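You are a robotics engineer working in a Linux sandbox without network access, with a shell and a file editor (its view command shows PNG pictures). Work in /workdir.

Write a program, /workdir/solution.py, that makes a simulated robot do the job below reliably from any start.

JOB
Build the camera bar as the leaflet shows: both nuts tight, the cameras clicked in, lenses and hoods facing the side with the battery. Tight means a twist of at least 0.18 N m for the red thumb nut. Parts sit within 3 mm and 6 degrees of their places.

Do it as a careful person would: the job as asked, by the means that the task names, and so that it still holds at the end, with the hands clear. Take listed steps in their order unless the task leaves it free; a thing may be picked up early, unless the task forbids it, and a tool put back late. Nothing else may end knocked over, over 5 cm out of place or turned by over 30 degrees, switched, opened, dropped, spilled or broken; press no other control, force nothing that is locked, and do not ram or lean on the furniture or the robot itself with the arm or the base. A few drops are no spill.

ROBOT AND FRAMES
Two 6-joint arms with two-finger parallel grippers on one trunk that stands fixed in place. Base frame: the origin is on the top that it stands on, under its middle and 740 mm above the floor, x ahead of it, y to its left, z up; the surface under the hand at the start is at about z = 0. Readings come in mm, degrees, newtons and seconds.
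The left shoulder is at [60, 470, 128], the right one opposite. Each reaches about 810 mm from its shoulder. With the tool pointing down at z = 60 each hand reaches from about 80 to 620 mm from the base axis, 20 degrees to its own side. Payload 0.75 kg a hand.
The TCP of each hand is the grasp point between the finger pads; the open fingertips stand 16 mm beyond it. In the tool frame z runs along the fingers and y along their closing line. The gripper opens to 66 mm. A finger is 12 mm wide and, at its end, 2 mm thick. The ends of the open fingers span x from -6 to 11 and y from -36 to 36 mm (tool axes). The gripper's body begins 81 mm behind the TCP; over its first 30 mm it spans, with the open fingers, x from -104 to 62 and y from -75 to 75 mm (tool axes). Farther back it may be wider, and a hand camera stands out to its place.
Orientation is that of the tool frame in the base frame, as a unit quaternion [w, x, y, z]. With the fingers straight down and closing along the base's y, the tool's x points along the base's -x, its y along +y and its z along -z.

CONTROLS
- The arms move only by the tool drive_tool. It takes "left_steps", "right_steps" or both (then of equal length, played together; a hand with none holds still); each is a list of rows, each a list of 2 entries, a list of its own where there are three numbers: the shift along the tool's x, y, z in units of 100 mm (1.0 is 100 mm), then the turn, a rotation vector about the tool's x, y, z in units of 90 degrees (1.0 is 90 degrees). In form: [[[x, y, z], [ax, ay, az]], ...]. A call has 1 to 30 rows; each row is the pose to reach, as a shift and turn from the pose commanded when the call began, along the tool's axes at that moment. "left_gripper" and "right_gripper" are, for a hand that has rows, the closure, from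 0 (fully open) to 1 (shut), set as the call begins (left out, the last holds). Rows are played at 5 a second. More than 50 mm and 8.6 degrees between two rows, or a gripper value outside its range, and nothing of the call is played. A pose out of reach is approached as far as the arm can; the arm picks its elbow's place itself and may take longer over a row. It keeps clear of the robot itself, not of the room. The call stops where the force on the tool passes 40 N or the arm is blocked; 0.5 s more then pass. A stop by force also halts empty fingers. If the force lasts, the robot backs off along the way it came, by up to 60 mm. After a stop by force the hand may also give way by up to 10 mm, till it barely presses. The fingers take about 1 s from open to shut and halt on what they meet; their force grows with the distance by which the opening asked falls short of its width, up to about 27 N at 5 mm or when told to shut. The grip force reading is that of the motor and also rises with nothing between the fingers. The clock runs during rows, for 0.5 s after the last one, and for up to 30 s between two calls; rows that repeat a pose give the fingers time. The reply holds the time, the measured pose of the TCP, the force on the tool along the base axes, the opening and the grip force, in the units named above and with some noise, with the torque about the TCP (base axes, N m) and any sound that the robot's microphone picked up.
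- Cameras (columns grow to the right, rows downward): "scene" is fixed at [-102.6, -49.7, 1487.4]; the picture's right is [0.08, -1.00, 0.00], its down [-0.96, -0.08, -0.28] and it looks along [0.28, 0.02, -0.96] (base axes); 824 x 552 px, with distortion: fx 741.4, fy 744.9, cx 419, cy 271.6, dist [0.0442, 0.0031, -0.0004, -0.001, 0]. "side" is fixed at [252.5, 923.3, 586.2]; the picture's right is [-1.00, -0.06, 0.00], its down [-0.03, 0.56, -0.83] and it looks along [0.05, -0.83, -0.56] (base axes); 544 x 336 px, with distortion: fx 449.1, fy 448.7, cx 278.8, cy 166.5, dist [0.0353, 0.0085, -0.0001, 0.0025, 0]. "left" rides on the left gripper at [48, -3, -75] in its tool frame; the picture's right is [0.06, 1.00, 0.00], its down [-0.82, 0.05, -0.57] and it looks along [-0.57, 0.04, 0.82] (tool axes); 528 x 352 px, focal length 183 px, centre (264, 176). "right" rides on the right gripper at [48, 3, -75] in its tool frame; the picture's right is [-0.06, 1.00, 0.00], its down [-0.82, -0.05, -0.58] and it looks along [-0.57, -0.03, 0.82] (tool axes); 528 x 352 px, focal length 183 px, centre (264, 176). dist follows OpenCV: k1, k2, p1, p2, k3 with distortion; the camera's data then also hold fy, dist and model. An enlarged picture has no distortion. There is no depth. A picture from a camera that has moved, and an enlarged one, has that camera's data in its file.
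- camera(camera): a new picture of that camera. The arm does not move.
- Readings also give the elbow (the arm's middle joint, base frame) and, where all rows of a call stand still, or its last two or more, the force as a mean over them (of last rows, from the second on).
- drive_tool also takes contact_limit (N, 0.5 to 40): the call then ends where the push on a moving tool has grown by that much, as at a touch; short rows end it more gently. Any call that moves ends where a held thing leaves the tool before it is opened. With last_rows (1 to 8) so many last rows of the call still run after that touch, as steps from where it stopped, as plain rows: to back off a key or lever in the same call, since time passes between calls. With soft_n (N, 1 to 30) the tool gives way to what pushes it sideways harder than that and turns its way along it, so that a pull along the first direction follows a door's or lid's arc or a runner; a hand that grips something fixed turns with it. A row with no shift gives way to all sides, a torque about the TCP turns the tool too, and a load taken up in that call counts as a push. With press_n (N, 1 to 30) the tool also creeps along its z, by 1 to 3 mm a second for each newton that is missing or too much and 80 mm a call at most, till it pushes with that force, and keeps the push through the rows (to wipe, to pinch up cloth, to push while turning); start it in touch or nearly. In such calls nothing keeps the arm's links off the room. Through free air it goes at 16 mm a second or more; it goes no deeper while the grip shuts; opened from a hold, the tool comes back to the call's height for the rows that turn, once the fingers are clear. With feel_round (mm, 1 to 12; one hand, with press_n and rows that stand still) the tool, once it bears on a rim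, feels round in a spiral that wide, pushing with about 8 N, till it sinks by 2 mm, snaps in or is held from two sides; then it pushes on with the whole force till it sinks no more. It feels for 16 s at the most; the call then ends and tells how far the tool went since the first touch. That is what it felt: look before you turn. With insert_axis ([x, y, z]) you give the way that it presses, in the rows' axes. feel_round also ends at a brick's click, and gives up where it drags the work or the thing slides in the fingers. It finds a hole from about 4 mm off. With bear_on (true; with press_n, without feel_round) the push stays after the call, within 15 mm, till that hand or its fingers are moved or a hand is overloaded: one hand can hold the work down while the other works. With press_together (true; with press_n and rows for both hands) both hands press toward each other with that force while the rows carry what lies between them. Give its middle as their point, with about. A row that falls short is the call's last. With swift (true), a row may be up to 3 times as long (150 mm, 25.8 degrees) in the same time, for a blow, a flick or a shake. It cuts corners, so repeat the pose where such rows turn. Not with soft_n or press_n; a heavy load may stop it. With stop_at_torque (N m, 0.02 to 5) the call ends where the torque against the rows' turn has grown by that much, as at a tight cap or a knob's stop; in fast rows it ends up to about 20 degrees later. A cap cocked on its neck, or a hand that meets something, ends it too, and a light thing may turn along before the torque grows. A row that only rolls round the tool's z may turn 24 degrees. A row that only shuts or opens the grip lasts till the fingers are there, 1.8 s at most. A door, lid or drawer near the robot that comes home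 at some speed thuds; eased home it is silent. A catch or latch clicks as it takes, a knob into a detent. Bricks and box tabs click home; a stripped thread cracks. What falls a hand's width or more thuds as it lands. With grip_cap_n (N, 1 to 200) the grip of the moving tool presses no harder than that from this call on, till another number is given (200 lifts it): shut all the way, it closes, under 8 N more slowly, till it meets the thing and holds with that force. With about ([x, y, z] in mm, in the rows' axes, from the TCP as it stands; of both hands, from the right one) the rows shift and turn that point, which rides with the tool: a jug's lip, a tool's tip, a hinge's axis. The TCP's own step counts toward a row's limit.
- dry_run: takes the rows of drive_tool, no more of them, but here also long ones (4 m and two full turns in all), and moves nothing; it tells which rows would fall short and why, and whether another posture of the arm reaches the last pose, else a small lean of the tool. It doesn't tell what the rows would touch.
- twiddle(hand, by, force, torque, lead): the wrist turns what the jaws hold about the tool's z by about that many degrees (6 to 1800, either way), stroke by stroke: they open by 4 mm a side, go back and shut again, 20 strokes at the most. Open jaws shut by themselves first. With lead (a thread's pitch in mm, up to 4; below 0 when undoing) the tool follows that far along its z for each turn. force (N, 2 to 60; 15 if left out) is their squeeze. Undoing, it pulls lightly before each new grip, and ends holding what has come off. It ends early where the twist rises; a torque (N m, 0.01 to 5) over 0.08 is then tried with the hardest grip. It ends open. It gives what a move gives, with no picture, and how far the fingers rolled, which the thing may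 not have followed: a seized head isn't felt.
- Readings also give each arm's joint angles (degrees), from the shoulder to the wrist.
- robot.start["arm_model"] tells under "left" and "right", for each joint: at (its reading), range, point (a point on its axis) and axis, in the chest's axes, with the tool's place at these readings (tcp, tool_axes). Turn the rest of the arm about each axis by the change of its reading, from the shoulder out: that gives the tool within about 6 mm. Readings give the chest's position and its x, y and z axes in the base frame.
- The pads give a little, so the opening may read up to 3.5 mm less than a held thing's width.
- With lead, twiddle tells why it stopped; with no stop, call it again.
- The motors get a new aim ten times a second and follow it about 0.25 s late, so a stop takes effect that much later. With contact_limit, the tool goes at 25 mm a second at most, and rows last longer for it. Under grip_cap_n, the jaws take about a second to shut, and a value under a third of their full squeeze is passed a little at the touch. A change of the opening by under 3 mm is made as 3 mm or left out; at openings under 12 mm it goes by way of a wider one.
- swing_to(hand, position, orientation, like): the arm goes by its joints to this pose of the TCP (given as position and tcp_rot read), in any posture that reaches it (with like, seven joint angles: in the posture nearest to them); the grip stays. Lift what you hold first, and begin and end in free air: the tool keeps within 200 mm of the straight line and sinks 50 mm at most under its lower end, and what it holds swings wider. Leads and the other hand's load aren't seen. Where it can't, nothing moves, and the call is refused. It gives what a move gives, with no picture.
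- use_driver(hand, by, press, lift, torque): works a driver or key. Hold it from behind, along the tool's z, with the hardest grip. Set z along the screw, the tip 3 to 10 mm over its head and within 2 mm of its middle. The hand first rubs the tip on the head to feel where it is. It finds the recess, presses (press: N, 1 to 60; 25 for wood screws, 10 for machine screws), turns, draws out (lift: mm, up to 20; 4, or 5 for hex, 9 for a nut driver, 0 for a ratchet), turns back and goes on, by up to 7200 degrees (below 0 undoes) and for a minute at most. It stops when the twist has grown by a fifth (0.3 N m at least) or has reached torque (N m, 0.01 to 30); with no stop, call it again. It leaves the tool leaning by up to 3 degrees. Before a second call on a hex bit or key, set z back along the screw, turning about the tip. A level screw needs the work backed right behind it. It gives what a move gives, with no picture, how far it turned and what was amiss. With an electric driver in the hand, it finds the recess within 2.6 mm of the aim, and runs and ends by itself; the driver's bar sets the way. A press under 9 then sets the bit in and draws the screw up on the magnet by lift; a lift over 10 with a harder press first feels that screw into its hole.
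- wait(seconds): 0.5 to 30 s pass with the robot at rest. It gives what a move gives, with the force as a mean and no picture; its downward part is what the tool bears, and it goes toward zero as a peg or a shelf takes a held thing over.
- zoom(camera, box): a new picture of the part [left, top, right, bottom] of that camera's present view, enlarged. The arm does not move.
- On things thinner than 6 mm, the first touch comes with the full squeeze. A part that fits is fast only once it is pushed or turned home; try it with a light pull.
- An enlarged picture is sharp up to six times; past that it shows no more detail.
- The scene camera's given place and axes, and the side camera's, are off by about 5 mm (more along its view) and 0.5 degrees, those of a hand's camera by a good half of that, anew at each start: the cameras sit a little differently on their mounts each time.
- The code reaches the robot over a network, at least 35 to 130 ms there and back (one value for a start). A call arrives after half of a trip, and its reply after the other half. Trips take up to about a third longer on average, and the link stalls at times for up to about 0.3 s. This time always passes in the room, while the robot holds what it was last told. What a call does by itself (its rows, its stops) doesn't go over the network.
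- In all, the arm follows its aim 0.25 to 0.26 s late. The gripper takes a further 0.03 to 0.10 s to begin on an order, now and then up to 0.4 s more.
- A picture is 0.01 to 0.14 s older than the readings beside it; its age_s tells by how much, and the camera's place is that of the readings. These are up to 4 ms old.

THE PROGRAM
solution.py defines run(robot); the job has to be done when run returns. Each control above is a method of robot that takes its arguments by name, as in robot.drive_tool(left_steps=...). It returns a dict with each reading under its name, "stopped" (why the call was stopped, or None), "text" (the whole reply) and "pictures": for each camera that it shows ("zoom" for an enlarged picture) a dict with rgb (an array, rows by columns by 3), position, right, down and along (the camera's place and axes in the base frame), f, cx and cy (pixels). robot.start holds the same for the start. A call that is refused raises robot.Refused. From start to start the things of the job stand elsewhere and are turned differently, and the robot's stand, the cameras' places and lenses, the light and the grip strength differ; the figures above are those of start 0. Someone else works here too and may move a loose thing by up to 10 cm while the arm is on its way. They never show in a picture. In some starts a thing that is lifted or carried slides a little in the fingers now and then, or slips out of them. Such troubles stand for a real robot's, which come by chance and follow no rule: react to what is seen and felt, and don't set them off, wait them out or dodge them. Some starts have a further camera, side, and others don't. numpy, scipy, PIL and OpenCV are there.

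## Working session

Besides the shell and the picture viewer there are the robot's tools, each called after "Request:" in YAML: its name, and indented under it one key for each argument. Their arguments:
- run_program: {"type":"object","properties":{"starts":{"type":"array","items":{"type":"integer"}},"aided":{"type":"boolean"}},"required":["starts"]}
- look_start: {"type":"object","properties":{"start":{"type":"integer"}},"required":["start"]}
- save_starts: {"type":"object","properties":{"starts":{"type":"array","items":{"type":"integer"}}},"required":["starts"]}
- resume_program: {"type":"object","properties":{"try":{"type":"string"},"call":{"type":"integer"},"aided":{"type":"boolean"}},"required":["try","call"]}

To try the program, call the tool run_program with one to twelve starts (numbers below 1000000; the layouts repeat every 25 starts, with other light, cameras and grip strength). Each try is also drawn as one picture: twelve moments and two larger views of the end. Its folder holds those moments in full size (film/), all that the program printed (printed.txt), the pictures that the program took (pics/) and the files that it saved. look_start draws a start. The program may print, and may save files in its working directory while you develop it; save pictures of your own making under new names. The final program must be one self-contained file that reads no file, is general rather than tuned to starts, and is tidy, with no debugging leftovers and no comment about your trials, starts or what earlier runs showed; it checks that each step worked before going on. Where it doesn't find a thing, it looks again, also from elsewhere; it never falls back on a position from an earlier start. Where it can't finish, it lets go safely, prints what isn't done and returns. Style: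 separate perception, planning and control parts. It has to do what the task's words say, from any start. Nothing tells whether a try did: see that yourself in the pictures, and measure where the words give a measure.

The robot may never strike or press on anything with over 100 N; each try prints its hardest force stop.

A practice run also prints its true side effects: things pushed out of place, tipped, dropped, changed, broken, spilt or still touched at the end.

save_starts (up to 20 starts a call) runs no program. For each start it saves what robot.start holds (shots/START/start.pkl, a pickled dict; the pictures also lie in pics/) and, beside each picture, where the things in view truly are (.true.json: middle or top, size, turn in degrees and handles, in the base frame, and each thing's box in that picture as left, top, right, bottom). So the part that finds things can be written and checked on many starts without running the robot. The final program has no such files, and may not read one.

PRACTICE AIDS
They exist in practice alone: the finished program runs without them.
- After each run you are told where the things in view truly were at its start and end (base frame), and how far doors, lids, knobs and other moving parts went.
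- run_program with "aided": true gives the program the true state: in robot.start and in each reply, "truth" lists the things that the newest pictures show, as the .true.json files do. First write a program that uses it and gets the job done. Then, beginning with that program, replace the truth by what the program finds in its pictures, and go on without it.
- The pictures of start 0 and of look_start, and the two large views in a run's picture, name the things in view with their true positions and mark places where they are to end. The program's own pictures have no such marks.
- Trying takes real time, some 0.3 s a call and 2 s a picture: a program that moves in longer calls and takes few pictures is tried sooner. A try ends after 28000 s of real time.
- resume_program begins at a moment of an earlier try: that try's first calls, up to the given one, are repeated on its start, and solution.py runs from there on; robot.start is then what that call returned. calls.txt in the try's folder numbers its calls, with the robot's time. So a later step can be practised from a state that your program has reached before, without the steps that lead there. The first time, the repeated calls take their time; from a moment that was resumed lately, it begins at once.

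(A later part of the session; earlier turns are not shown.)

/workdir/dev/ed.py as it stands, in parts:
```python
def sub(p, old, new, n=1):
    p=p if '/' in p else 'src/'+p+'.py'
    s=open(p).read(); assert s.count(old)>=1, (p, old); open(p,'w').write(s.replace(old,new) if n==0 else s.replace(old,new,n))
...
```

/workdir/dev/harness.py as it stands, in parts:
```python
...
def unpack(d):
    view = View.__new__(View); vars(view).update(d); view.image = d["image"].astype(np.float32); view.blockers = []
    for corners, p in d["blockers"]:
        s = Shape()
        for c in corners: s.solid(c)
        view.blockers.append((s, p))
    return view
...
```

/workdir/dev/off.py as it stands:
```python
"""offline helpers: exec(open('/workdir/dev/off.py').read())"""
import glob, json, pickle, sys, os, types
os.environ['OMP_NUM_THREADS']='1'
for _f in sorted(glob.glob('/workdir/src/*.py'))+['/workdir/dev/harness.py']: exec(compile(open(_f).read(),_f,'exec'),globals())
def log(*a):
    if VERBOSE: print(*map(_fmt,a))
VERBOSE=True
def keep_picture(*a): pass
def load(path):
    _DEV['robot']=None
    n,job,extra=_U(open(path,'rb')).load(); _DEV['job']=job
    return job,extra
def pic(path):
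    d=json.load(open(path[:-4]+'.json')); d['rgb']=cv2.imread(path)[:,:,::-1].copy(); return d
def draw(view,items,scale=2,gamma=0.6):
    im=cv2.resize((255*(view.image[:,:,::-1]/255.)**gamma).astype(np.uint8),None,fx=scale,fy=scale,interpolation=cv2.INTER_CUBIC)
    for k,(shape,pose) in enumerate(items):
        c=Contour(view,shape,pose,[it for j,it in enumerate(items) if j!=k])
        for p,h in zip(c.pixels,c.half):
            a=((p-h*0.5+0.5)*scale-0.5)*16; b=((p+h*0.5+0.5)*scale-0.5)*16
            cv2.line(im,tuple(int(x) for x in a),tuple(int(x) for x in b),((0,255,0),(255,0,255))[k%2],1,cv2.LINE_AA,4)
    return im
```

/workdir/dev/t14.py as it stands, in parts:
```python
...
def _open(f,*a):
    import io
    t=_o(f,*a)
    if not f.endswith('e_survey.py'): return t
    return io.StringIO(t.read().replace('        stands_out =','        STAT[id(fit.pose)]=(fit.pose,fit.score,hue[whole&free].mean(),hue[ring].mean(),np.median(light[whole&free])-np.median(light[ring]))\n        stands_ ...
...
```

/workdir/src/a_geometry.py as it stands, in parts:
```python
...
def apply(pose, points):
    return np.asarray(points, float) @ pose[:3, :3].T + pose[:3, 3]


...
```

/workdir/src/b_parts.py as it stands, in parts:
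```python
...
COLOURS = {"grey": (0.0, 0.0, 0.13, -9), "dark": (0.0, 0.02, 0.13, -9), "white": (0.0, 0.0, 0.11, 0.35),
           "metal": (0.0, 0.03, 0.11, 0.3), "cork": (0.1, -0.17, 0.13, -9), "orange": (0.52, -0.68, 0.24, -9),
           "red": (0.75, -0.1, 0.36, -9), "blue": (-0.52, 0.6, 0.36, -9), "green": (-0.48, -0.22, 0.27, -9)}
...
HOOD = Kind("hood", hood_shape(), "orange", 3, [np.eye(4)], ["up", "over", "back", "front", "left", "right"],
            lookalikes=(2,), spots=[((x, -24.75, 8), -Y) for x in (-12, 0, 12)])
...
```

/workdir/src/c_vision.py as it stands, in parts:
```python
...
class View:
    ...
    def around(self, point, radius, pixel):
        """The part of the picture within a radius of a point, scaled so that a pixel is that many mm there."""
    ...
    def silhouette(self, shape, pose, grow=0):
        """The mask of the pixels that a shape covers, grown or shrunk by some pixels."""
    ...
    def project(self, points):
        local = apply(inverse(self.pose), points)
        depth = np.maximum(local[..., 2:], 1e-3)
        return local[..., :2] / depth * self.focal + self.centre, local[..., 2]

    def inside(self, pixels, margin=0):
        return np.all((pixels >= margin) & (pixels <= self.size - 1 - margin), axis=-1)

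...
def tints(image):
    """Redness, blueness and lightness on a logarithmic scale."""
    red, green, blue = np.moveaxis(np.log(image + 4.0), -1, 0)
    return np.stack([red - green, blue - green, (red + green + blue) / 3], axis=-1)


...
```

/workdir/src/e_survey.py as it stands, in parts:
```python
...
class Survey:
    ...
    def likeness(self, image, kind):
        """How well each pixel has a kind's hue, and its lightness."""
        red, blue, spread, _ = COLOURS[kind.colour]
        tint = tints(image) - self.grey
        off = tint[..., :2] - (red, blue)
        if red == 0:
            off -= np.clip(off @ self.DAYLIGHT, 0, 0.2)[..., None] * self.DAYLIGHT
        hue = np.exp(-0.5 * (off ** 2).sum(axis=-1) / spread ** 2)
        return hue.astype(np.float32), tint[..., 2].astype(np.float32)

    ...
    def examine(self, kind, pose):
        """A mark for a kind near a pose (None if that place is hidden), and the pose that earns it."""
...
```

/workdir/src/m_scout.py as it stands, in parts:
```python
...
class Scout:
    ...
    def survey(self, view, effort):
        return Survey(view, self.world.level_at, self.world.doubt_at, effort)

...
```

```bash
cd /workdir; export OMP_NUM_THREADS=1; cat > dev/t60.py <<'EOF'
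exec(open('/workdir/dev/off.py').read())
job,_=load('/workdir/runs/063_start421/state/165.pkl')
d=pickle.load(open('/workdir/runs/063_start421/dumps/0165_hood.pkl','rb'))
d0=pickle.load(open('/workdir/runs/063_start421/dumps/0134_all.pkl','rb'))
views=[unpack(v) for v in d['views']]
hoods=[p for n,p,b in d0['things'] if n==HOOD.name]
print([apply(p,HOOD.middle) for p in hoods])
ims=[]
for i,v in enumerate(views):
    s=job.scout.survey(v,2)
    row=[]
    for p in hoods:
        pix,dep=v.project(apply(p,HOOD.middle))
        if not v.inside(pix,10): 
            row.append(np.zeros((200,200,3),np.uint8)); continue
        m,pose=s.examine(HOOD,p)
        a=v.around(apply(p,HOOD.middle),70,0.7)
        w=a.silhouette(HOOD.shape,pose,-1); r=a.silhouette(HOOD.shape,pose,9)&~a.silhouette(HOOD.shape,pose,2)
        t=tints(a.image)-s.grey
        print(i,m,'grey',s.grey,'body',np.median(t[w],axis=0),np.median(a.image[w],axis=0),'ring',np.median(t[r],axis=0),np.median(a.image[r],axis=0))
        row.append(cv2.resize(a.image[:,:,::-1].astype(np.uint8),(200,200)))
    ims.append(np.vstack(row))
cv2.imwrite('/workdir/pics/v.png',np.hstack(ims))
EOF
python3 dev/t60.py
```

```text
[array([ 366.17, -348.21,   17.53]), array([ 338.24, -573.94,   13.53]), array([ 177.46, -191.27,   13.51])]
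0 1.0547755082499939 grey [ 0.01 -0.04  4.85] body [ 0.38 -0.53  0.26] [255.   170.92  95.  ] ring [ 0.12 -0.1  -0.21] [113.75  98.86  85.96]
0 0.9758152854721804 grey [ 0.01 -0.04  4.85] body [ 0.57 -0.81 -0.31] [178.7   97.53  40.06] ring [ 0.19 -0.44 -0.99] [58.59 47.96 28.66]
0 0.38993811552917823 grey [ 0.01 -0.04  4.85] body [ 0.17 -0.31  0.47] [255. 212. 149.] ring [ 0.08 -0.14  0.53] [242.88 219.   177.44]
1 0.3379369281782552 grey [0.01 0.02 5.07] body [ 0.14 -0.34  0.27] [253.66 215.66 154.46] ring [ 0.08 -0.19  0.29] [243.34 215.66 175.69]
2 0.9125482212014436 grey [ 0.03 -0.04  4.93] body [ 0.56 -0.9  -0.2 ] [223.   122.81  45.66] ring [ 0.18 -0.47 -0.29] [136.97 110.09  64.57]
2 0.3074079584235286 grey [ 0.03 -0.04  4.93] body [ 0.12 -0.28  0.42] [253.69 217.93 157.31] ring [-0.02 -0.07  0.59] [253.66 251.89 225.  ]
3 None grey [0.02 0.01 4.98] body [ 0.04  0.02 -1.24] [38.89 36.88 37.34] ring [ 0.06 -0.07 -1.09] [47.54 44.   43.  ]
4 1.0898466815165264 grey [0.02 0.01 5.  ] body [ 0.52 -0.7  -0.15] [224.   129.06  64.31] ring [ 0.14 -0.15 -0.74] [78.51 66.38 57.46]
4 0.4252265114112393 grey [0.02 0.01 5.  ] body [ 0.18 -0.36  0.31] [253.42 207.69 146.  ] ring [ 0.1  -0.24  0.29] [232.91 206.   154.  ]
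5 0.4824836161369577 grey [ 0.03 -0.05  4.73] body [ 0.2  -0.32  0.55] [253.37 201.33 138.71] ring [ 0.09 -0.18  0.49] [226.11 193.68 133.77]
6 None grey [ 0.04 -0.02  4.98] body [ 0.47 -0.78 -0.54] [144.62  82.14  53.11] ring [ 0.09 -0.07 -0.33] [114.32  98.28  87.97]
6 None grey [ 0.04 -0.02  4.98] body [-0.02  0.11 -1.23] [36.18 36.97 41.31] ring [-0.02  0.08 -1.36] [31.57 31.67 36.66]
6 None grey [ 0.04 -0.02  4.98] body [ 0.1  -0.16 -1.72] [26.66 22.66 18.  ] ring [ 0.08 -0.09 -1.71] [26.38 22.64 18.83]
7 0.5113475463676822 grey [ 0.03 -0.03  4.64] body [ 0.27 -0.35  0.58] [253.77 185.66 124.69] ring [ 0.11 -0.08  0.06] [121.34 105.28  92.66]
7 1.0008412065427494 grey [ 0.03 -0.03  4.64] body [ 0.55 -0.73 -0.25] [146.92  80.27  36.59] ring [ 0.16 -0.41 -0.3 ] [98.   79.66 48.43]
7 0.47048781819671337 grey [ 0.03 -0.03  4.64] body [ 0.19 -0.38  0.63] [253.   201.43 132.34] ring [ 0.12 -0.33  0.56] [221.31 189.34 131.72]
8 0.9759617654707108 grey [ 0.04 -0.04  4.99] body [ 0.46 -0.69 -0.24] [200.19 118.53  63.03] ring [ 0.07 -0.05 -0.08] [146.62 129.71 118.57]
8 0.8980631224135914 grey [ 0.04 -0.04  4.99] body [ 0.53 -0.7  -0.54] [148.73  85.    37.75] ring [ 0.12 -0.18 -0.6 ] [94.   78.72 61.59]
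8 0.8226806004816526 grey [ 0.04 -0.04  4.99] body [ 0.29 -0.55  0.08] [230.31 167.15  94.35] ring [ 0.16 -0.49  0.03] [200.36 163.97  95.  ]
```

View /workdir/pics/v.png

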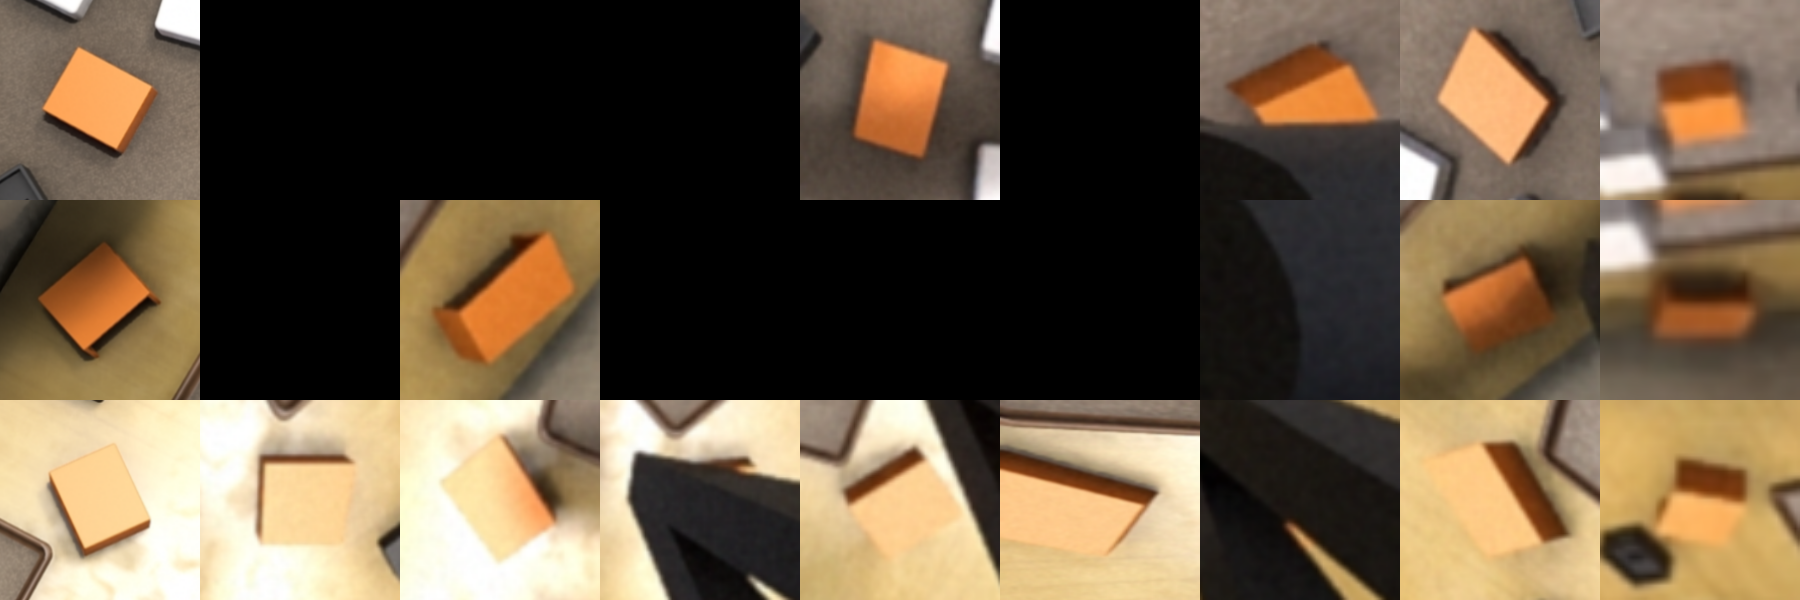

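```bash
cd /workdir; grep -nE "MISHAP|colour|found hood|review hood|inspect hood|checkpoint hood" runs/061_start421/log.txt | cut -c1-170 | tail -70; echo; grep -hE "^ *[0-9]+ +review [a-z ]+ 0\.[0-6]" runs/059_*/log.txt runs/061_*/log.txt | grep -v built | grep -v build | awk '{$1="";print}' | sort | uniq -c | sort -k3 | head -60
```

```text
48: 109   found hood 1.04 [365.93 -348.18 17.53] [-0 0 1]
61: 109   found hood 0.92 [337.97 -573.92 13.53] [-0 0 1]
74: 123   found hood 0.82 [176.76 -190.86 13.51] [0 -0 1]
463: 576 MISHAP the cradle is not where it was 
472: 589   review hood 0.91
473: 589   review hood 1.04
478: 589   review hood 0.35
503: 652   found hood 0.63 [438.45 415.49 42.05] [-1 0.1 0.2]
507: 656   inspect hood 0.50 145.28 [0.04 -7.07 4.28 -6.45 -9.32 -1.2]
510: 656    colour [0.13 -0.11 0.08]
511: 656 MISHAP the hood is not where it was 
520: 669   review hood 0.92
521: 669   review hood 1.04
547: 724   found hood 0.62 [553.03 581.44 15.59] [0 0.1 -1]
555: 729    colour [0.03 0.01 -0.62]
855: 967 == checkpoint hood sim 2199 s, real 2888 s, cpu 503 s
860: 971   inspect hood 0.74 139.78 [0.49 -0.58 1.05 -0.11 -0.88 0.71]
865: 975   inspect hood 0.87 114.72 [0.22 -0 1.16 -0.1 0.21 -0.02]
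868: 978   inspect hood 0.87 115.48 [0.06 0.04 1.05 -0.12 0.25 -0.02]
900:1002 == checkpoint hood sim 2267 s, real 2978 s, cpu 528 s
904:1007   inspect hood 0.82 142.61 [0.15 3.53 1.04 -0.02 -0.01 -0.07]
908:1010   inspect hood 0.83 145.27 [0.01 -0 1.18 -0.08 -0.01 -0.02]
943:1033 == checkpoint hood sim 2316 s, real 3036 s, cpu 534 s
947:1039   inspect hood 0.40 180.91 [-1.37 -1.84 -0.66 4.57 1.84 3.06]
950:1039 MISHAP the hood is not where it was 
982:1118 == checkpoint hood sim 2626 s, real 3409 s, cpu 704 s
983:1118 MISHAP no hood can be taken as things lie 
1015:1197 == checkpoint hood sim 2914 s, real 3755 s, cpu 860 s
1016:1197 MISHAP no hood can be taken as things lie 
1035:1238   found hood 0.68 [177.58 -191.8 13.99] [-0 -0 1]
1036:1238 == checkpoint hood sim 3056 s, real 3929 s, cpu 941 s
1039:1243   inspect hood 0.82 116.28 [-0.25 0.4 0.55 0.02 -0.2 0.14]
1042:1243    colour [0.52 -0.53 -0.16]
1047:1246   inspect hood 0.82 145.37 [0.03 -0.08 0.58 -0.18 -0.22 0.16]

      1  review camera 0.68
      1  review hood 0.35
```

```bash
cd /workdir; export OMP_NUM_THREADS=1; cat dev/ed.py; sed -n 1,210p src/f_world.py
```

```text
def sub(p, old, new, n=1):
    p=p if '/' in p else 'src/'+p+'.py'
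    s=open(p).read(); assert s.count(old)>=1, (p, old); open(p,'w').write(s.replace(old,new) if n==0 else s.replace(old,new,n))
def between(p, a, b, new):
    p=p if '/' in p else 'src/'+p+'.py'
    s=open(p).read(); i=s.index(a); j=s.index(b,i) if b else len(s); open(p,'w').write(s[:i]+new+s[j:])


# ======================================================================================
# PLANNING: what stands where
# ======================================================================================

class Thing:
    """A thing that lies flat on a level, or askew if that is None.

    votes tell how well each of its kind's lookalikes suits what has been seen, familiar that there is little doubt
    about how it lies, and vetted that it has been made sure that a hand can still take it when its turn comes.
    """

    def __init__(self, kind, pose, level):
        self.kind, self.pose, self.level = kind, pose, level
        self.votes, self.familiar, self.vetted = np.zeros(len(kind.lookalikes)), False, False

    @property
    def middle(self):
        return apply(self.pose, self.kind.middle)

    @property
    def options(self):
        """The lookalikes that it may still be."""
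        return [k for k, votes in enumerate(self.votes) if votes > self.votes.max() - 1.0]

    @property
    def levelled(self):
        return self.pose if self.level is None else self.kind.levelled(self.pose, self.level)

    def found_at(self, pose, level):
        """Takes the pose that a close look has shown; if that is quite another, the votes so far are void."""
        pose = self.kind.alike(pose, self.pose)
        if gap_between(self.pose, pose)[1] > 45:
            self.votes[:] = 0.0
        self.pose, self.level, self.familiar = pose, level, True

    def vote(self, votes):
        """Takes in votes, and takes the thing to be turned as the best lookalike; tells that turn."""
        alikes, votes = self.kind.lookalikes, self.votes + votes
        best, votes = alikes[votes.argmax()], np.maximum(votes - votes.max(), -2.5)
        self.pose = self.pose @ best
        self.votes = np.array([votes[np.argmin([np.abs(best @ a - b).max() for b in alikes])] for a in alikes])
        return best


class World:
    """The things that have been found, the build's steps, and the room that the robot must keep out of.

    doubted holds things that were not there when a hand came, missed the place where each kind was last lost, and
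    shunned the (hand, pose) pairs that led to mishaps. The room is free up to side on the right and far ahead.
    """

    TABLE = Boxes.between(((-400, -900, -100), (1100, 900, 0)))
    UNKNOWN = Boxes.between(((0, -400, 0), (700, 400, 120)), ((200, -600, 0), (700, 600, 120)))
    MAST = Boxes.between(((-52, -52, 0), (52, 52, 45)), ((-300, -32, 0), (32, 32, 900)))

    def __init__(self, kinematics):
        self.kinematics, self.steps = kinematics, leaflet_steps()
        self.clear()

    def clear(self):
        self.things, self.doubted, self.shunned, self.missed = [], [], [], {}
        self.surveyed, self.side, self.far = False, 580.0, 660.0

    def of(self, *kinds):
        return [thing for thing in self.things if thing.kind in kinds]

    def add(self, kind, pose):
        """Notes a thing; as it stands on the table, the wall can only begin beyond it."""
        middle, flat = apply(pose, kind.middle), np.abs(pose[2, :3]).max() > 0.998
        level = 0.0 if kind in (FOOT, TRAY, LEAFLET) else self.level_at(middle) if flat else None
        self.things.append(Thing(kind, pose, level))
        self.side = max(self.side, -middle[1] + 50)
        self.far = max(self.far, pose[0, 3] + 200 if kind is LEAFLET else middle[0] + 45)
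        return self.things[-1]

    def lose(self, thing):
        self.things.remove(thing)
        if thing.familiar:
            self.missed[thing.kind] = thing.middle

    def drop(self, thing):
        """Loses a thing that has slipped from a hand, unless it was right over its place, where it may sit now."""
        step, self.missed[thing.kind] = self.next_step, thing.middle
        place = thing.kind.alike(self.place_of(step), thing.pose)
        if step.kind is thing.kind and is_near(place, thing.pose, step.depth + 22, 25):
            thing.pose, thing.level, thing.familiar = place, None, False
        else:
            self.lose(thing)

    def forget(self, thing):
        self.lose(thing)
        self.doubted.append(thing)

    def doubt_at(self, kind, point):
        """What speaks against a thing at a point: vain looks there, a loss far from it, or the foot without a loss."""
        letdowns = sum(thing.kind is kind and np.linalg.norm(thing.middle - point) < 15 for thing in self.doubted)
        away = np.hypot(*(self.missed.get(kind, point) - point)[:2])
        on_foot = kind not in self.missed and self.level_at(point) > TRAY_FLOOR
        return 0.15 * (letdowns + np.clip(away / 150 - 0.8, 0, 1) + on_foot)

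    def lacking(self, kinds):
        """How many things are yet to be found of each of these kinds that is not complete."""
        return {kind: kind.count - len(self.of(kind)) for kind in kinds if len(self.of(kind)) < kind.count}

    @property
    def foot(self):
        return self.of(FOOT)[0]

    @property
    def built(self):
        return [self.foot] + [step.thing for step in self.steps if step.thing]

    @property
    def next_step(self):
        return next((step for step in self.steps if not step.fast), None)

    @property
    def exposed(self):
        """The steps whose parts are only put on, with nothing on them yet, so that they could be knocked off."""
        covered = [carrier for step in self.steps if step.thing for carrier in step.carriers]
        return [step for step in self.steps
                if step.thing and (step.kind in (CRADLE, HOOD) or not step.fast) and step not in covered]

    def reopen(self, step):
        self.lose(step.thing)
        step.thing, step.turns, step.fast = None, 0.0, False

    def loose(self, *kinds):
        return [thing for thing in self.of(*kinds) if thing not in self.built]

    @staticmethod
    def move(things, pose):
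        """Moves the first of some things to a pose, and the others with it."""
        change = pose @ np.linalg.inv(things[0].pose)
        for thing in things:
            thing.pose = change @ thing.pose

    @staticmethod
    def shape_of(things):
        """Some things as one shape, in the frame of the first."""
        shape = Shape()
        for thing in things:
            shape.add(thing.kind.shape, inverse(things[0].pose) @ thing.pose)
        return shape

    def place_of(self, step):
        """Where a step's part goes, given how the parts that carry it sit."""
        nominal = self.foot.pose @ step.place
        if not step.carriers or not all(carrier.thing for carrier in step.carriers):
            return nominal
        if step.kind is RAIL:
            a, b = (apply(carrier.thing.pose, (0, 0, 126)) for carrier in step.carriers)
            return shift(*(a + b) / 2 - 26 * Z) @ turn(2, np.degrees(np.arctan2(*(b - a)[1::-1])))
        carrier = step.carriers[0]
        seat = carrier.kind.alike(carrier.thing.pose, self.foot.pose @ carrier.place)
        place = seat @ inverse(carrier.place) @ step.place
        return frame(nominal[:3, :3], place[:3, 3]) if step.kind is NUT else place

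    def last_step(self, kind):
        return [step for step in self.steps if step.kind is kind][-1]

    def boxes_before(self, step):
        """The room that the parts will take which have yet to be built in before a step."""
        return [early.kind.boxes.at(self.foot.pose @ early.place) for early in self.steps[:self.steps.index(step)]
                if not early.thing]

    def gate_of(self, step):
        """The shift from a step's place to where the hand comes down."""
        return shift(*-step.gate * self.foot.pose[:3, 1])

    def level_at(self, point):
        """The height of what a thing would lie on at a point."""
        for kind, half, level in ((FOOT, (122, 63), 14.0), (TRAY, (138, 143), TRAY_FLOOR)):
            if any((np.abs(apply(inverse(thing.pose), point)[:2]) < half).all() for thing in self.of(kind)):
                return level
        return 0.0

    def level_under(self, thing):
        """The height from which a thing rises, though it may lean on something."""
        if thing.level is not None:
            return thing.level
        return max(self.level_at(thing.middle), thing.middle[2] - thing.kind.height(thing.pose) / 2 - 12)

    def overlaps(self, thing, pose):
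        """Whether a thing at a pose would be where another part is known to be."""
        boxes = thing.kind.boxes.at(pose)
        return any(other.familiar and boxes.clearance(other.kind.boxes.at(other.pose)) < -9
                   for other in self.loose(thing.kind) if other is not thing)

    def spots(self, step):
        """Poses all over that part of the table and the trays which the hands reach well."""
        points = itertools.product(range(90, 500, step), range(-440, 441, step))
        return np.array([shift(x, y, self.level_at((x, y, 0))) for x, y in points])

    def near(self, point, distance):
        return [thing for thing in self.things
                if np.linalg.norm(thing.middle - point) < distance + np.linalg.norm(thing.kind.size) / 2]

    def shapes_near(self, point, *without, within=150):
        """The (shape, pose) pairs that may hide what is at a point."""
        return [(thing.kind.shape, thing.pose) for thing in self.near(point, within) if thing not in without]

    def obstacles(self, *without):
        """The table first, the robot's mast, the room beyond the table, and the things."""
        wall = Boxes.between(((-400, -self.side - 200, 0), (1100, -self.side, 1200)),
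                             ((self.far, -900, 0), (1100, 900, 1200)))
        return Boxes.join(self.TABLE, self.MAST, wall, *(() if self.surveyed else (self.UNKNOWN,)),
                          *(thing.kind.boxes.at(thing.pose) for thing in self.things if thing not in without))
```

```bash
cd /workdir; grep -n "def nut_stroke" -A32 src/h_vantage.py; grep -n "def nearest_first" -B2 -A8 src/*.py; grep -n "def out" -A8 src/a_geometry.py; cat dev/t48.py | head -50; ls shots | head -50; grep -l "Survey" dev/t*.py
```

```text
42:def nut_stroke(router, place):
43-    """Joint angles along the longest clockwise roll of the hand round a nut's place, leaning no more than it must."""
44-    kinematics, best = router.kinematics, np.zeros((0, 6))
45-    away = place[:2, 3] - kinematics.shoulder[:2, 3]
46-    facing = shift(*place[:3, 3]) @ turn(2, np.degrees(np.arctan2(away[1], away[0])))
47-    for lean in range(0, 21, 2):
48-        tool = facing @ shift(z=11.5 + lean / 12) @ turn(1, 180 - lean) @ shift(*-PINCH)
49-        joints = np.repeat(kinematics.solve(np.array([tool, tool @ shift(z=-30)]))[:, None], 33, axis=1)
50-        joints[..., 5] = np.linspace(-160, 160, 33)
51-        blocked = ((kinematics.room(joints) < 4) | (router.clearance(joints) < 0.5)).any(axis=0)
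52-        ends = np.flatnonzero(np.r_[True, blocked, True])
53-        longest = np.diff(ends).argmax()
54-        best = max(best, joints[0, ends[longest]:ends[longest + 1] - 1], key=len)
55-        if len(best) > 17:
56-            break
57-    return best
58-
59-
60-def unloading(router, held, spots):
61-    """The tool's pose that brings the boxes held in it down over one of some spots, as flat and as free as can be."""
62-    spins = np.array([turn(2, yaw) @ turn(1, 180 + lean) for yaw in range(0, 360, 45) for lean in range(-45, 46, 15)])
63-    lowest, own = ((spins[:, 2, :3] @ boxes.shape().points.T).min(axis=1) for boxes in (router.in_hand, held))
64-    tilts = np.degrees(np.arccos(np.abs(spins[:, 2, :3] @ held.poses[0, :3, :3]).max(axis=1).clip(0, 1)))
65-    tools = (spots[:, None] @ frame(spins[:, :3, :3], np.outer(2 - lowest, Z))).reshape(-1, 4, 4)
66-    costs = np.tile(own - lowest + tilts / 4, len(spots))
67-    joints = router.kinematics.solve(np.array([tools, shift(z=40) @ tools]))
68-    good = np.flatnonzero((router.kinematics.room(joints) > 10).all(axis=0))
69-    good = good[np.argsort(costs[good])[:1500]]
70-    above_floor = Router(router.kinematics, router.in_hand, router.obstacles.above(TRAY_FLOOR + 1))
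71-    room = above_floor.clearance(joints[:, good]).min(axis=0)
72-    return tools[good[np.where(room > 8, costs[good] - room / 3, np.inf).argmin()]] if (room > 8).any() else None
73-
74-
src/l_eyes.py-78-        return self.arms[HANDS[1 - HANDS.index(arm.hand)]]
src/l_eyes.py-79-
src/l_eyes.py:80:    def nearest_first(self, point):
src/l_eyes.py-81-        return sorted(self.arms.values(), key=lambda arm: np.linalg.norm(arm.pose[:3, 3] - point))
src/l_eyes.py-82-
src/l_eyes.py-83-    def parked_bodies(self):
src/l_eyes.py-84-        """For each hand, the room that the other arm takes while it is parked."""
src/l_eyes.py-85-        others = {hand: self.other(arm) for hand, arm in self.arms.items()}
src/l_eyes.py-86-        return {hand: Boxes.join(arm.kinematics.body(self.PARKED[arm.hand], gripper_boxes(arm.OPEN)),
src/l_eyes.py-87-                                 arm.kinematics.base()) for hand, arm in others.items()}
src/l_eyes.py-88-
141:    def outline(self, low, high, radius=0.0, corner=0.0, inward=False, top=1.0, sides=1.0, bottom=0.5):
142-        """The edges of a box, or of a box-shaped hole; corner is the radius of its upright edges."""
143-        low, high = np.array(low, float), np.array(high, float)
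144-        sign = -1.0 if inward else 1.0
145-        corner = max(corner, radius)
146-        for axis in range(3):
147-            i, j = [k for k in range(3) if k != axis]
148-            for si, sj in itertools.product((-1, 1), repeat=2):
149-                weight = sides if axis == 2 else top if sj > 0 else bottom
--
374:    def out(self, q):
375-        """How far the wrist stands out from the waist's axis."""
376-        upper, fore = np.radians(q[..., 1]), np.radians(q[..., 1] + q[..., 2])
377-        return self.UPPER_ARM[0] * np.cos(upper) + self.UPPER_ARM[2] * np.sin(upper) + self.FOREARM * np.sin(fore)
378-
379-    def room(self, q):
380-        """How many degrees are left to a joint's limit, or till the wrist is over the waist; not below zero in use."""
381-        return np.minimum(np.minimum(q - self.LOW, self.HIGH - q).min(axis=-1), (self.out(q) - 70) / 4)
382-
import numpy as np, glob, re, sys
np.set_printoptions(precision=2, suppress=True, linewidth=200)
def vec(l): return np.array([float(x) for x in re.findall(r'\[([^\]]*)\]',l)[0].split()])
for b in sys.argv[1:]:
    rows=[]
    for f in sorted(glob.glob('/workdir/runs/%s_*/log.txt'%b)):
        n=0
        for l in open(f):
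            if ' settle [' in l: n+=1; continue
            if '  stroke ' in l: q=vec(l); u=np.radians(q[1]); out=59.55*np.cos(u)+300*np.sin(u)+300*np.sin(u+np.radians(q[2]))
            if '  turned ' in l: rows.append([out,vec(l)[2],float(l.split()[2]),n])
            n=0
    d=np.array(rows); print(b)
    for lo,hi in ((0,430),(430,480),(480,520),(520,600)):
        k=(d[:,0]>lo)&(d[:,0]<=hi)
        if k.any(): print('  ',lo,k.sum(),d[k].mean(0),d[k].std(0), d[k,1].min(), d[k,1].max())
0
1
10
11
12
2
3
4
421
5
6
7
8
9
dev/t14.py
dev/t15.py
dev/t17.py
dev/t19.py
dev/t27.py
dev/t33.py
dev/t34.py
```

```bash
cd /workdir; export OMP_NUM_THREADS=1; python3 - <<'EOF'
exec(open('dev/ed.py').read())
sub('e_survey','''        """How well each pixel has a kind's hue, and its lightness."""
        red, blue, spread, _ = COLOURS[kind.colour]
        tint = tints(image) - self.grey
        off = tint[..., :2] - (red, blue)
''','''        """How well each pixel has a kind's hue, which pales where it is overexposed, and its lightness."""
        red, blue, spread, _ = COLOURS[kind.colour]
        tint = tints(image) - self.grey
        depth = np.linalg.norm(tint[..., :2], axis=-1) / (np.hypot(red, blue) + 1e-3)
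        paled = np.where(image.max(axis=-1) > 248, np.clip(depth, 0.35, 1), 1)
        off = tint[..., :2] / paled[..., None] - (red, blue)
''')
EOF
python3 dev/t60.py | cut -c1-60; cat dev/t34.py; cat dev/t33.py | head -40; find runs -name dumps -type d | xargs -I{} sh -c 'echo {} $(ls {} | wc -l)'
```

```text
[array([ 366.17, -348.21,   17.53]), array([ 338.24, -573.94
0 1.133340137208696 grey [ 0.01 -0.04  4.85] body [ 0.38 -0.
0 0.9758152854721804 grey [ 0.01 -0.04  4.85] body [ 0.57 -0
0 1.0422707256825048 grey [ 0.01 -0.04  4.85] body [ 0.17 -0
1 0.9279798382440884 grey [0.01 0.02 5.07] body [ 0.14 -0.34
2 0.9125482212014436 grey [ 0.03 -0.04  4.93] body [ 0.56 -0
2 0.9498835980786279 grey [ 0.03 -0.04  4.93] body [ 0.12 -0
3 None grey [0.02 0.01 4.98] body [ 0.04  0.02 -1.24] [38.89
4 1.09334532515323 grey [0.02 0.01 5.  ] body [ 0.52 -0.7  -
4 0.9056402637496563 grey [0.02 0.01 5.  ] body [ 0.18 -0.36
5 1.0211250793109965 grey [ 0.03 -0.05  4.73] body [ 0.2  -0
6 None grey [ 0.04 -0.02  4.98] body [ 0.47 -0.78 -0.54] [14
6 None grey [ 0.04 -0.02  4.98] body [-0.02  0.11 -1.23] [36
6 None grey [ 0.04 -0.02  4.98] body [ 0.1  -0.16 -1.72] [26
7 1.0447936364347952 grey [ 0.03 -0.03  4.64] body [ 0.27 -0
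7 1.0008412065427494 grey [ 0.03 -0.03  4.64] body [ 0.55 -0
7 0.8893839844339226 grey [ 0.03 -0.03  4.64] body [ 0.19 -0
8 0.9763042090561066 grey [ 0.04 -0.04  4.99] body [ 0.46 -0
8 0.8980666092853108 grey [ 0.04 -0.04  4.99] body [ 0.53 -0
8 0.8599101831490034 grey [ 0.04 -0.04  4.99] body [ 0.29 -0
_m=__name__; __name__='x'
exec(open('/workdir/dev/t33.py').read())
out={}
for n,(f,d,index,true,at) in enumerate(cases()):
    if n%2!=int(sys.argv[1]): continue
    w=world_of(d); thing=w.things.pop(index); view=unpack(d['views'][0]); kind=thing.kind; res=[]
    for effort in (1,2):
        sv=Survey(view,w.level_at,w.doubt_at,effort)
        for o in w.things: sv.take(o.kind,o.pose)
        for a,p in sv.marked(kind,1,list(kind.rests)):
            c=apply(p,kind.middle); near=min(d['truth'],key=lambda e:np.linalg.norm((c-e['centre'])[:2]))
            same=min(np.linalg.norm((c-e['centre'])[:2]) for e in d['truth'] if e['name']==NAMES[kind.name])
            res.append((effort,a,p,np.linalg.norm((c-true['centre'])[:2]),same,near['name'],np.linalg.norm((c-near['centre'])[:2]),np.linalg.norm((c-at)[:2])))
    out[n]=(kind.name,res)
pickle.dump(out,open('/tmp/sc%s.pkl'%sys.argv[1],'wb'))
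_n=__name__; __name__='x'
exec(open('/workdir/dev/t28.py').read())
VERBOSE=False
ts=sorted(glob.glob('/workdir/runs/038_start*/dumps/*table*'))
def cases():
    for f in ts:
        d=pickle.load(open(f,'rb'))
        for index,true,at in d['dropped']:
            if true is not None: yield f,d,index,true,at
if _n=='__main__':
  for n,(f,d,index,true,at) in enumerate(cases()):
    if n%2!=int(sys.argv[1]): continue
    w=world_of(d); thing=w.things.pop(index); view=unpack(d['views'][0]); kind=thing.kind
    s='%2d %-8s tilt %3d z %3d '%(n,kind.name,true['tilt'],true['centre'][2]); t=time.time()
    for effort in (0,1,2):
        sv=Survey(view,w.level_at,w.doubt_at,effort)
        for o in w.things: sv.take(o.kind,o.pose)
        m=sv.marked(kind,1,list(kind.rests)[:None if effort else kind.usual])
        ds=[np.linalg.norm((apply(p,kind.middle)-true['centre'])[:2]) for _,p in m]
        good=[a for (a,_),x in zip(m,ds) if x<20]; bad=[a for (a,_),x in zip(m,ds) if x>=20]
        s+='| %.2f vs %.2f '%(max(good+[0]),max(bad+[0]))
    print(s,'%.0fs'%(time.time()-t),'rolled %.0f'%np.linalg.norm((at-true['centre'])[:2]),flush=True)
runs/038_start32/dumps 27
runs/038_start26/dumps 23
runs/038_start27/dumps 21
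runs/063_start421/dumps 2
runs/038_start28/dumps 23
runs/038_start30/dumps 26
```

Request:
save_starts:
  starts: [900,901,902,903,904,905,906,907,908,909,910,911,912,913,914,915,916,917,918,919]

```text
shots/900: start.pkl, pics/000_scene.true.json, pics/000_right.true.json, pics/000_left.true.json, pics/000_side.true.json
shots/901: start.pkl, pics/000_scene.true.json, pics/000_right.true.json, pics/000_left.true.json, pics/000_side.true.json
shots/902: start.pkl, pics/000_scene.true.json, pics/000_right.true.json, pics/000_left.true.json, pics/000_side.true.json
shots/903: start.pkl, pics/000_scene.true.json, pics/000_right.true.json, pics/000_left.true.json, pics/000_side.true.json
shots/904: start.pkl, pics/000_scene.true.json, pics/000_right.true.json, pics/000_left.true.json, pics/000_side.true.json
shots/905: start.pkl, pics/000_scene.true.json, pics/000_right.true.json, pics/000_left.true.json, pics/000_side.true.json
shots/906: start.pkl, pics/000_scene.true.json, pics/000_right.true.json, pics/000_left.true.json, pics/000_side.true.json
shots/907: start.pkl, pics/000_scene.true.json, pics/000_right.true.json, pics/000_left.true.json, pics/000_side.true.json
shots/908: start.pkl, pics/000_scene.true.json, pics/000_right.true.json, pics/000_left.true.json, pics/000_side.true.json
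shots/909: start.pkl, pics/000_scene.true.json, pics/000_right.true.json, pics/000_left.true.json, pics/000_side.true.json
shots/910: start.pkl, pics/000_scene.true.json, pics/000_right.true.json, pics/000_left.true.json, pics/000_side.true.json
shots/911: start.pkl, pics/000_scene.true.json, pics/000_right.true.json, pics/000_left.true.json, pics/000_side.true.json
shots/912: start.pkl, pics/000_scene.true.json, pics/000_right.true.json, pics/000_left.true.json, pics/000_side.true.json
shots/913: start.pkl, pics/000_scene.true.json, pics/000_right.true.json, pics/000_left.true.json, pics/000_side.true.json
shots/914: start.pkl, pics/000_scene.true.json, pics/000_right.true.json, pics/000_left.true.json, pics/000_side.true.json
shots/915: start.pkl, pics/000_scene.true.json, pics/000_right.true.json, pics/000_left.true.json, pics/000_side.true.json
shots/916: start.pkl, pics/000_scene.true.json, pics/000_right.true.json, pics/000_left.true.json, pics/000_side.true.json
shots/917: start.pkl, pics/000_scene.true.json, pics/000_right.true.json, pics/000_left.true.json, pics/000_side.true.json
shots/918: start.pkl, pics/000_scene.true.json, pics/000_right.true.json, pics/000_left.true.json, pics/000_side.true.json
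shots/919: start.pkl, pics/000_scene.true.json, pics/000_right.true.json, pics/000_left.true.json, pics/000_side.true.json
```

```bash
cd /workdir; python3 - <<'EOF'
import cv2, numpy as np
ims=[]
for n in [421]+list(range(900,919)):
    im=cv2.imread(f'shots/{n}/pics/000_scene.png'); im=cv2.resize(im[60:480],None,fx=0.55,fy=0.55,interpolation=cv2.INTER_AREA)
    cv2.putText(im,str(n),(5,20),0,0.6,(0,0,255),2); ims.append(im)
cv2.imwrite('pics/v.png',np.vstack([np.hstack(ims[i:i+4]) for i in range(0,20,4)]))
EOF
```

```text
(no output)
```

View /workdir/pics/v.png

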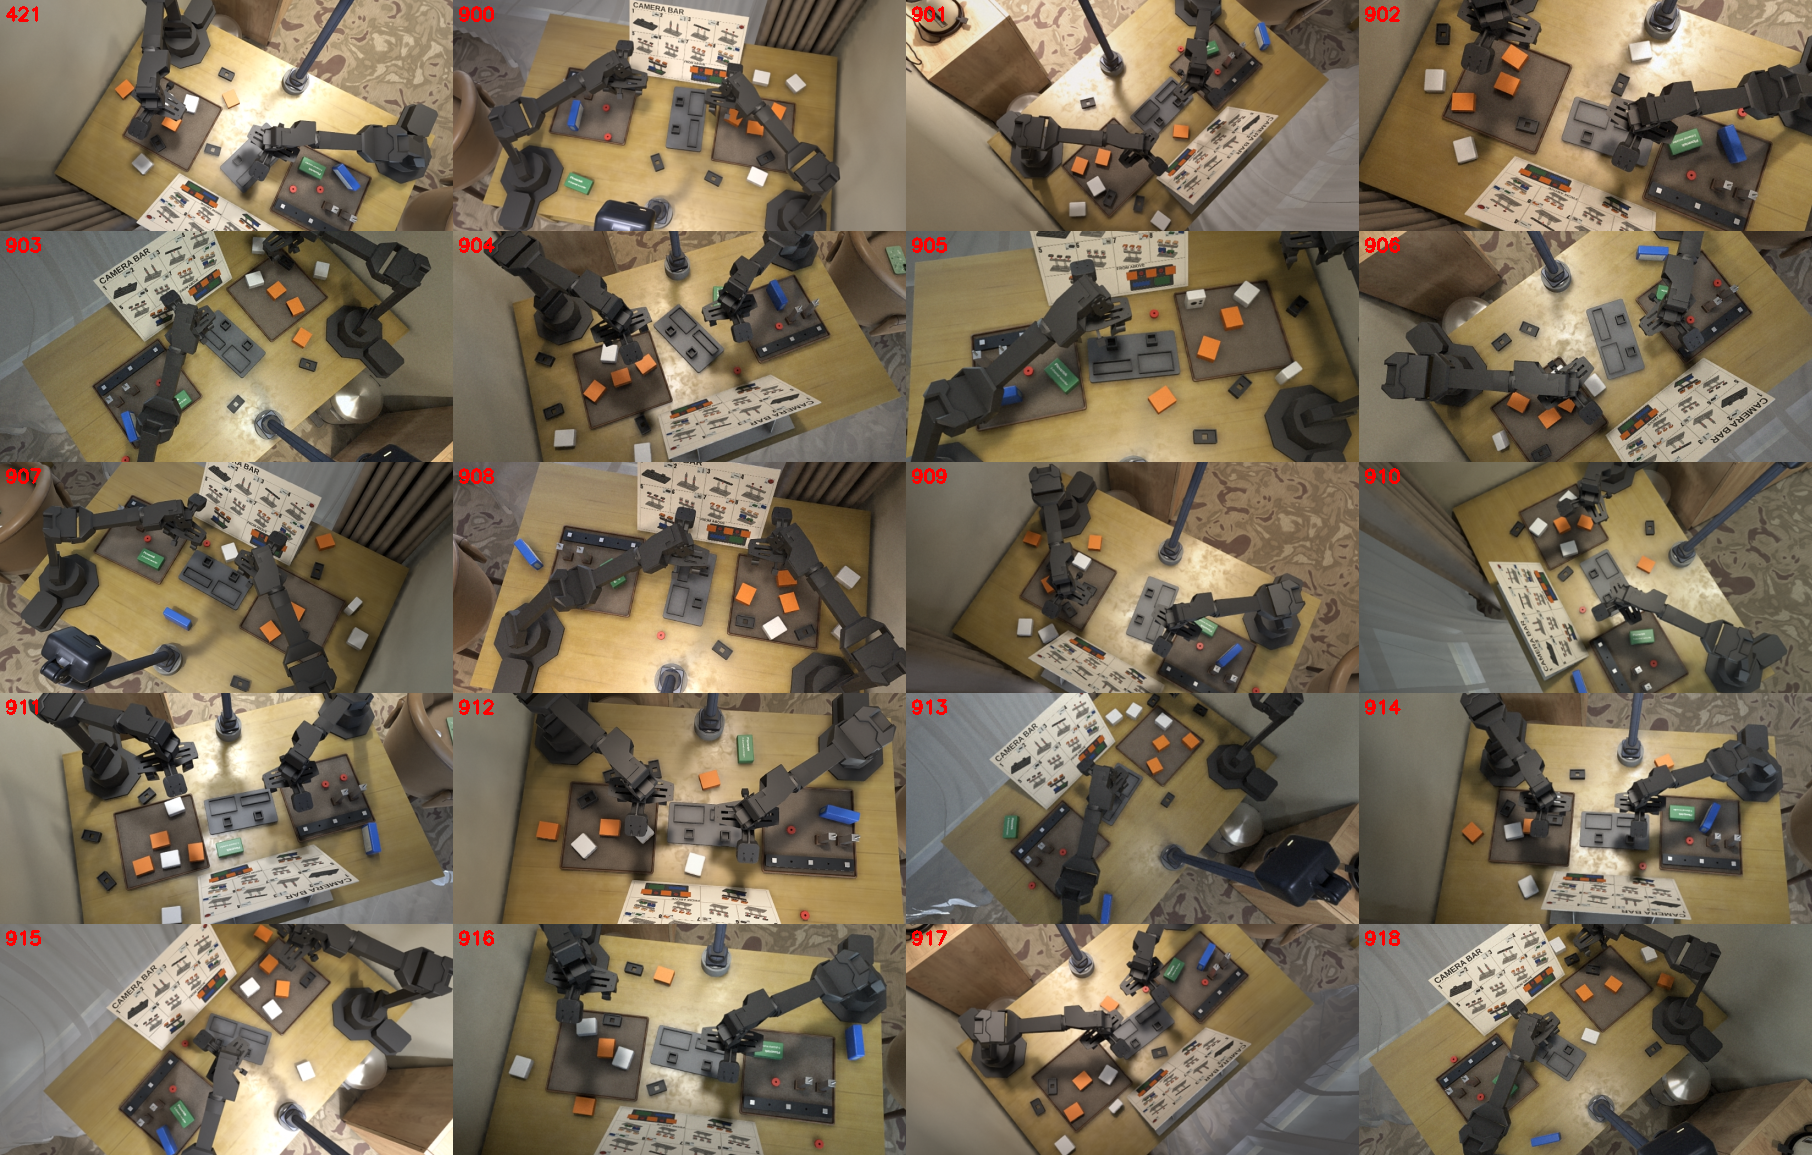

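Request:
save_starts:
  starts: [920,921,922,923,924,925,926,927,928,929,930,931,932,933,934,935,936,937,938,939]

```text
shots/920: start.pkl, pics/000_scene.true.json, pics/000_right.true.json, pics/000_left.true.json, pics/000_side.true.json
shots/921: start.pkl, pics/000_scene.true.json, pics/000_right.true.json, pics/000_left.true.json, pics/000_side.true.json
shots/922: start.pkl, pics/000_scene.true.json, pics/000_right.true.json, pics/000_left.true.json, pics/000_side.true.json
shots/923: start.pkl, pics/000_scene.true.json, pics/000_right.true.json, pics/000_left.true.json, pics/000_side.true.json
shots/924: start.pkl, pics/000_scene.true.json, pics/000_right.true.json, pics/000_left.true.json, pics/000_side.true.json
shots/925: start.pkl, pics/000_scene.true.json, pics/000_right.true.json, pics/000_left.true.json, pics/000_side.true.json
shots/926: start.pkl, pics/000_scene.true.json, pics/000_right.true.json, pics/000_left.true.json, pics/000_side.true.json
shots/927: start.pkl, pics/000_scene.true.json, pics/000_right.true.json, pics/000_left.true.json, pics/000_side.true.json
shots/928: start.pkl, pics/000_scene.true.json, pics/000_right.true.json, pics/000_left.true.json, pics/000_side.true.json
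shots/929: start.pkl, pics/000_scene.true.json, pics/000_right.true.json, pics/000_left.true.json, pics/000_side.true.json
shots/930: start.pkl, pics/000_scene.true.json, pics/000_right.true.json, pics/000_left.true.json, pics/000_side.true.json
shots/931: start.pkl, pics/000_scene.true.json, pics/000_right.true.json, pics/000_left.true.json, pics/000_side.true.json
shots/932: start.pkl, pics/000_scene.true.json, pics/000_right.true.json, pics/000_left.true.json, pics/000_side.true.json
shots/933: start.pkl, pics/000_scene.true.json, pics/000_right.true.json, pics/000_left.true.json, pics/000_side.true.json
shots/934: start.pkl, pics/000_scene.true.json, pics/000_right.true.json, pics/000_left.true.json, pics/000_side.true.json
shots/935: start.pkl, pics/000_scene.true.json, pics/000_right.true.json, pics/000_left.true.json, pics/000_side.true.json
shots/936: start.pkl, pics/000_scene.true.json, pics/000_right.true.json, pics/000_left.true.json, pics/000_side.true.json
shots/937: start.pkl, pics/000_scene.true.json, pics/000_right.true.json, pics/000_left.true.json, pics/000_side.true.json
shots/938: start.pkl, pics/000_scene.true.json, pics/000_right.true.json, pics/000_left.true.json, pics/000_side.true.json
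shots/939: start.pkl, pics/000_scene.true.json, pics/000_right.true.json, pics/000_left.true.json, pics/000_side.true.json
```

Request:
save_starts:
  starts: [940,942,943,952,958,960,961,962,965,967,968,977,983,985,986,987,990,992,993,964]

```text
shots/940: start.pkl, pics/000_scene.true.json, pics/000_right.true.json, pics/000_left.true.json, pics/000_side.true.json
shots/942: start.pkl, pics/000_scene.true.json, pics/000_right.true.json, pics/000_left.true.json, pics/000_side.true.json
shots/943: start.pkl, pics/000_scene.true.json, pics/000_right.true.json, pics/000_left.true.json, pics/000_side.true.json
shots/952: start.pkl, pics/000_scene.true.json, pics/000_right.true.json, pics/000_left.true.json, pics/000_side.true.json
shots/958: start.pkl, pics/000_scene.true.json, pics/000_right.true.json, pics/000_left.true.json, pics/000_side.true.json
shots/960: start.pkl, pics/000_scene.true.json, pics/000_right.true.json, pics/000_left.true.json, pics/000_side.true.json
shots/961: start.pkl, pics/000_scene.true.json, pics/000_right.true.json, pics/000_left.true.json, pics/000_side.true.json
shots/962: start.pkl, pics/000_scene.true.json, pics/000_right.true.json, pics/000_left.true.json, pics/000_side.true.json
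shots/965: start.pkl, pics/000_scene.true.json, pics/000_right.true.json, pics/000_left.true.json, pics/000_side.true.json
shots/967: start.pkl, pics/000_scene.true.json, pics/000_right.true.json, pics/000_left.true.json, pics/000_side.true.json
shots/968: start.pkl, pics/000_scene.true.json, pics/000_right.true.json, pics/000_left.true.json, pics/000_side.true.json
shots/977: start.pkl, pics/000_scene.true.json, pics/000_right.true.json, pics/000_left.true.json, pics/000_side.true.json
shots/983: start.pkl, pics/000_scene.true.json, pics/000_right.true.json, pics/000_left.true.json, pics/000_side.true.json
shots/985: start.pkl, pics/000_scene.true.json, pics/000_right.true.json, pics/000_left.true.json, pics/000_side.true.json
shots/986: start.pkl, pics/000_scene.true.json, pics/000_right.true.json, pics/000_left.true.json, pics/000_side.true.json
shots/987: start.pkl, pics/000_scene.true.json, pics/000_right.true.json, pics/000_left.true.json, pics/000_side.true.json
shots/990: start.pkl, pics/000_scene.true.json, pics/000_right.true.json, pics/000_left.true.json, pics/000_side.true.json
shots/992: start.pkl, pics/000_scene.true.json, pics/000_right.true.json, pics/000_left.true.json, pics/000_side.true.json
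shots/993: start.pkl, pics/000_scene.true.json, pics/000_right.true.json, pics/000_left.true.json, pics/000_side.true.json
shots/964: start.pkl, pics/000_scene.true.json, pics/000_right.true.json, pics/000_left.true.json, pics/000_side.true.json
```

Request:
save_starts:
  starts: [1002,1008,1010,1011,1012,1015,1018,1027,1033,1035,1036,1037,1040,1043,1052,1058,1061,1062,1065,1007]

```text
shots/1002: start.pkl, pics/000_scene.true.json, pics/000_right.true.json, pics/000_left.true.json, pics/000_side.true.json
shots/1008: start.pkl, pics/000_scene.true.json, pics/000_right.true.json, pics/000_left.true.json, pics/000_side.true.json
shots/1010: start.pkl, pics/000_scene.true.json, pics/000_right.true.json, pics/000_left.true.json, pics/000_side.true.json
shots/1011: start.pkl, pics/000_scene.true.json, pics/000_right.true.json, pics/000_left.true.json, pics/000_side.true.json
shots/1012: start.pkl, pics/000_scene.true.json, pics/000_right.true.json, pics/000_left.true.json, pics/000_side.true.json
shots/1015: start.pkl, pics/000_scene.true.json, pics/000_right.true.json, pics/000_left.true.json, pics/000_side.true.json
shots/1018: start.pkl, pics/000_scene.true.json, pics/000_right.true.json, pics/000_left.true.json, pics/000_side.true.json
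shots/1027: start.pkl, pics/000_scene.true.json, pics/000_right.true.json, pics/000_left.true.json, pics/000_side.true.json
shots/1033: start.pkl, pics/000_scene.true.json, pics/000_right.true.json, pics/000_left.true.json, pics/000_side.true.json
shots/1035: start.pkl, pics/000_scene.true.json, pics/000_right.true.json, pics/000_left.true.json, pics/000_side.true.json
shots/1036: start.pkl, pics/000_scene.true.json, pics/000_right.true.json, pics/000_left.true.json, pics/000_side.true.json
shots/1037: start.pkl, pics/000_scene.true.json, pics/000_right.true.json, pics/000_left.true.json, pics/000_side.true.json
shots/1040: start.pkl, pics/000_scene.true.json, pics/000_right.true.json, pics/000_left.true.json, pics/000_side.true.json
shots/1043: start.pkl, pics/000_scene.true.json, pics/000_right.true.json, pics/000_left.true.json, pics/000_side.true.json
shots/1052: start.pkl, pics/000_scene.true.json, pics/000_right.true.json, pics/000_left.true.json, pics/000_side.true.json
shots/1058: start.pkl, pics/000_scene.true.json, pics/000_right.true.json, pics/000_left.true.json, pics/000_side.true.json
shots/1061: start.pkl, pics/000_scene.true.json, pics/000_right.true.json, pics/000_left.true.json, pics/000_side.true.json
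shots/1062: start.pkl, pics/000_scene.true.json, pics/000_right.true.json, pics/000_left.true.json, pics/000_side.true.json
shots/1065: start.pkl, pics/000_scene.true.json, pics/000_right.true.json, pics/000_left.true.json, pics/000_side.true.json
shots/1007: start.pkl, pics/000_scene.true.json, pics/000_right.true.json, pics/000_left.true.json, pics/000_side.true.json
```

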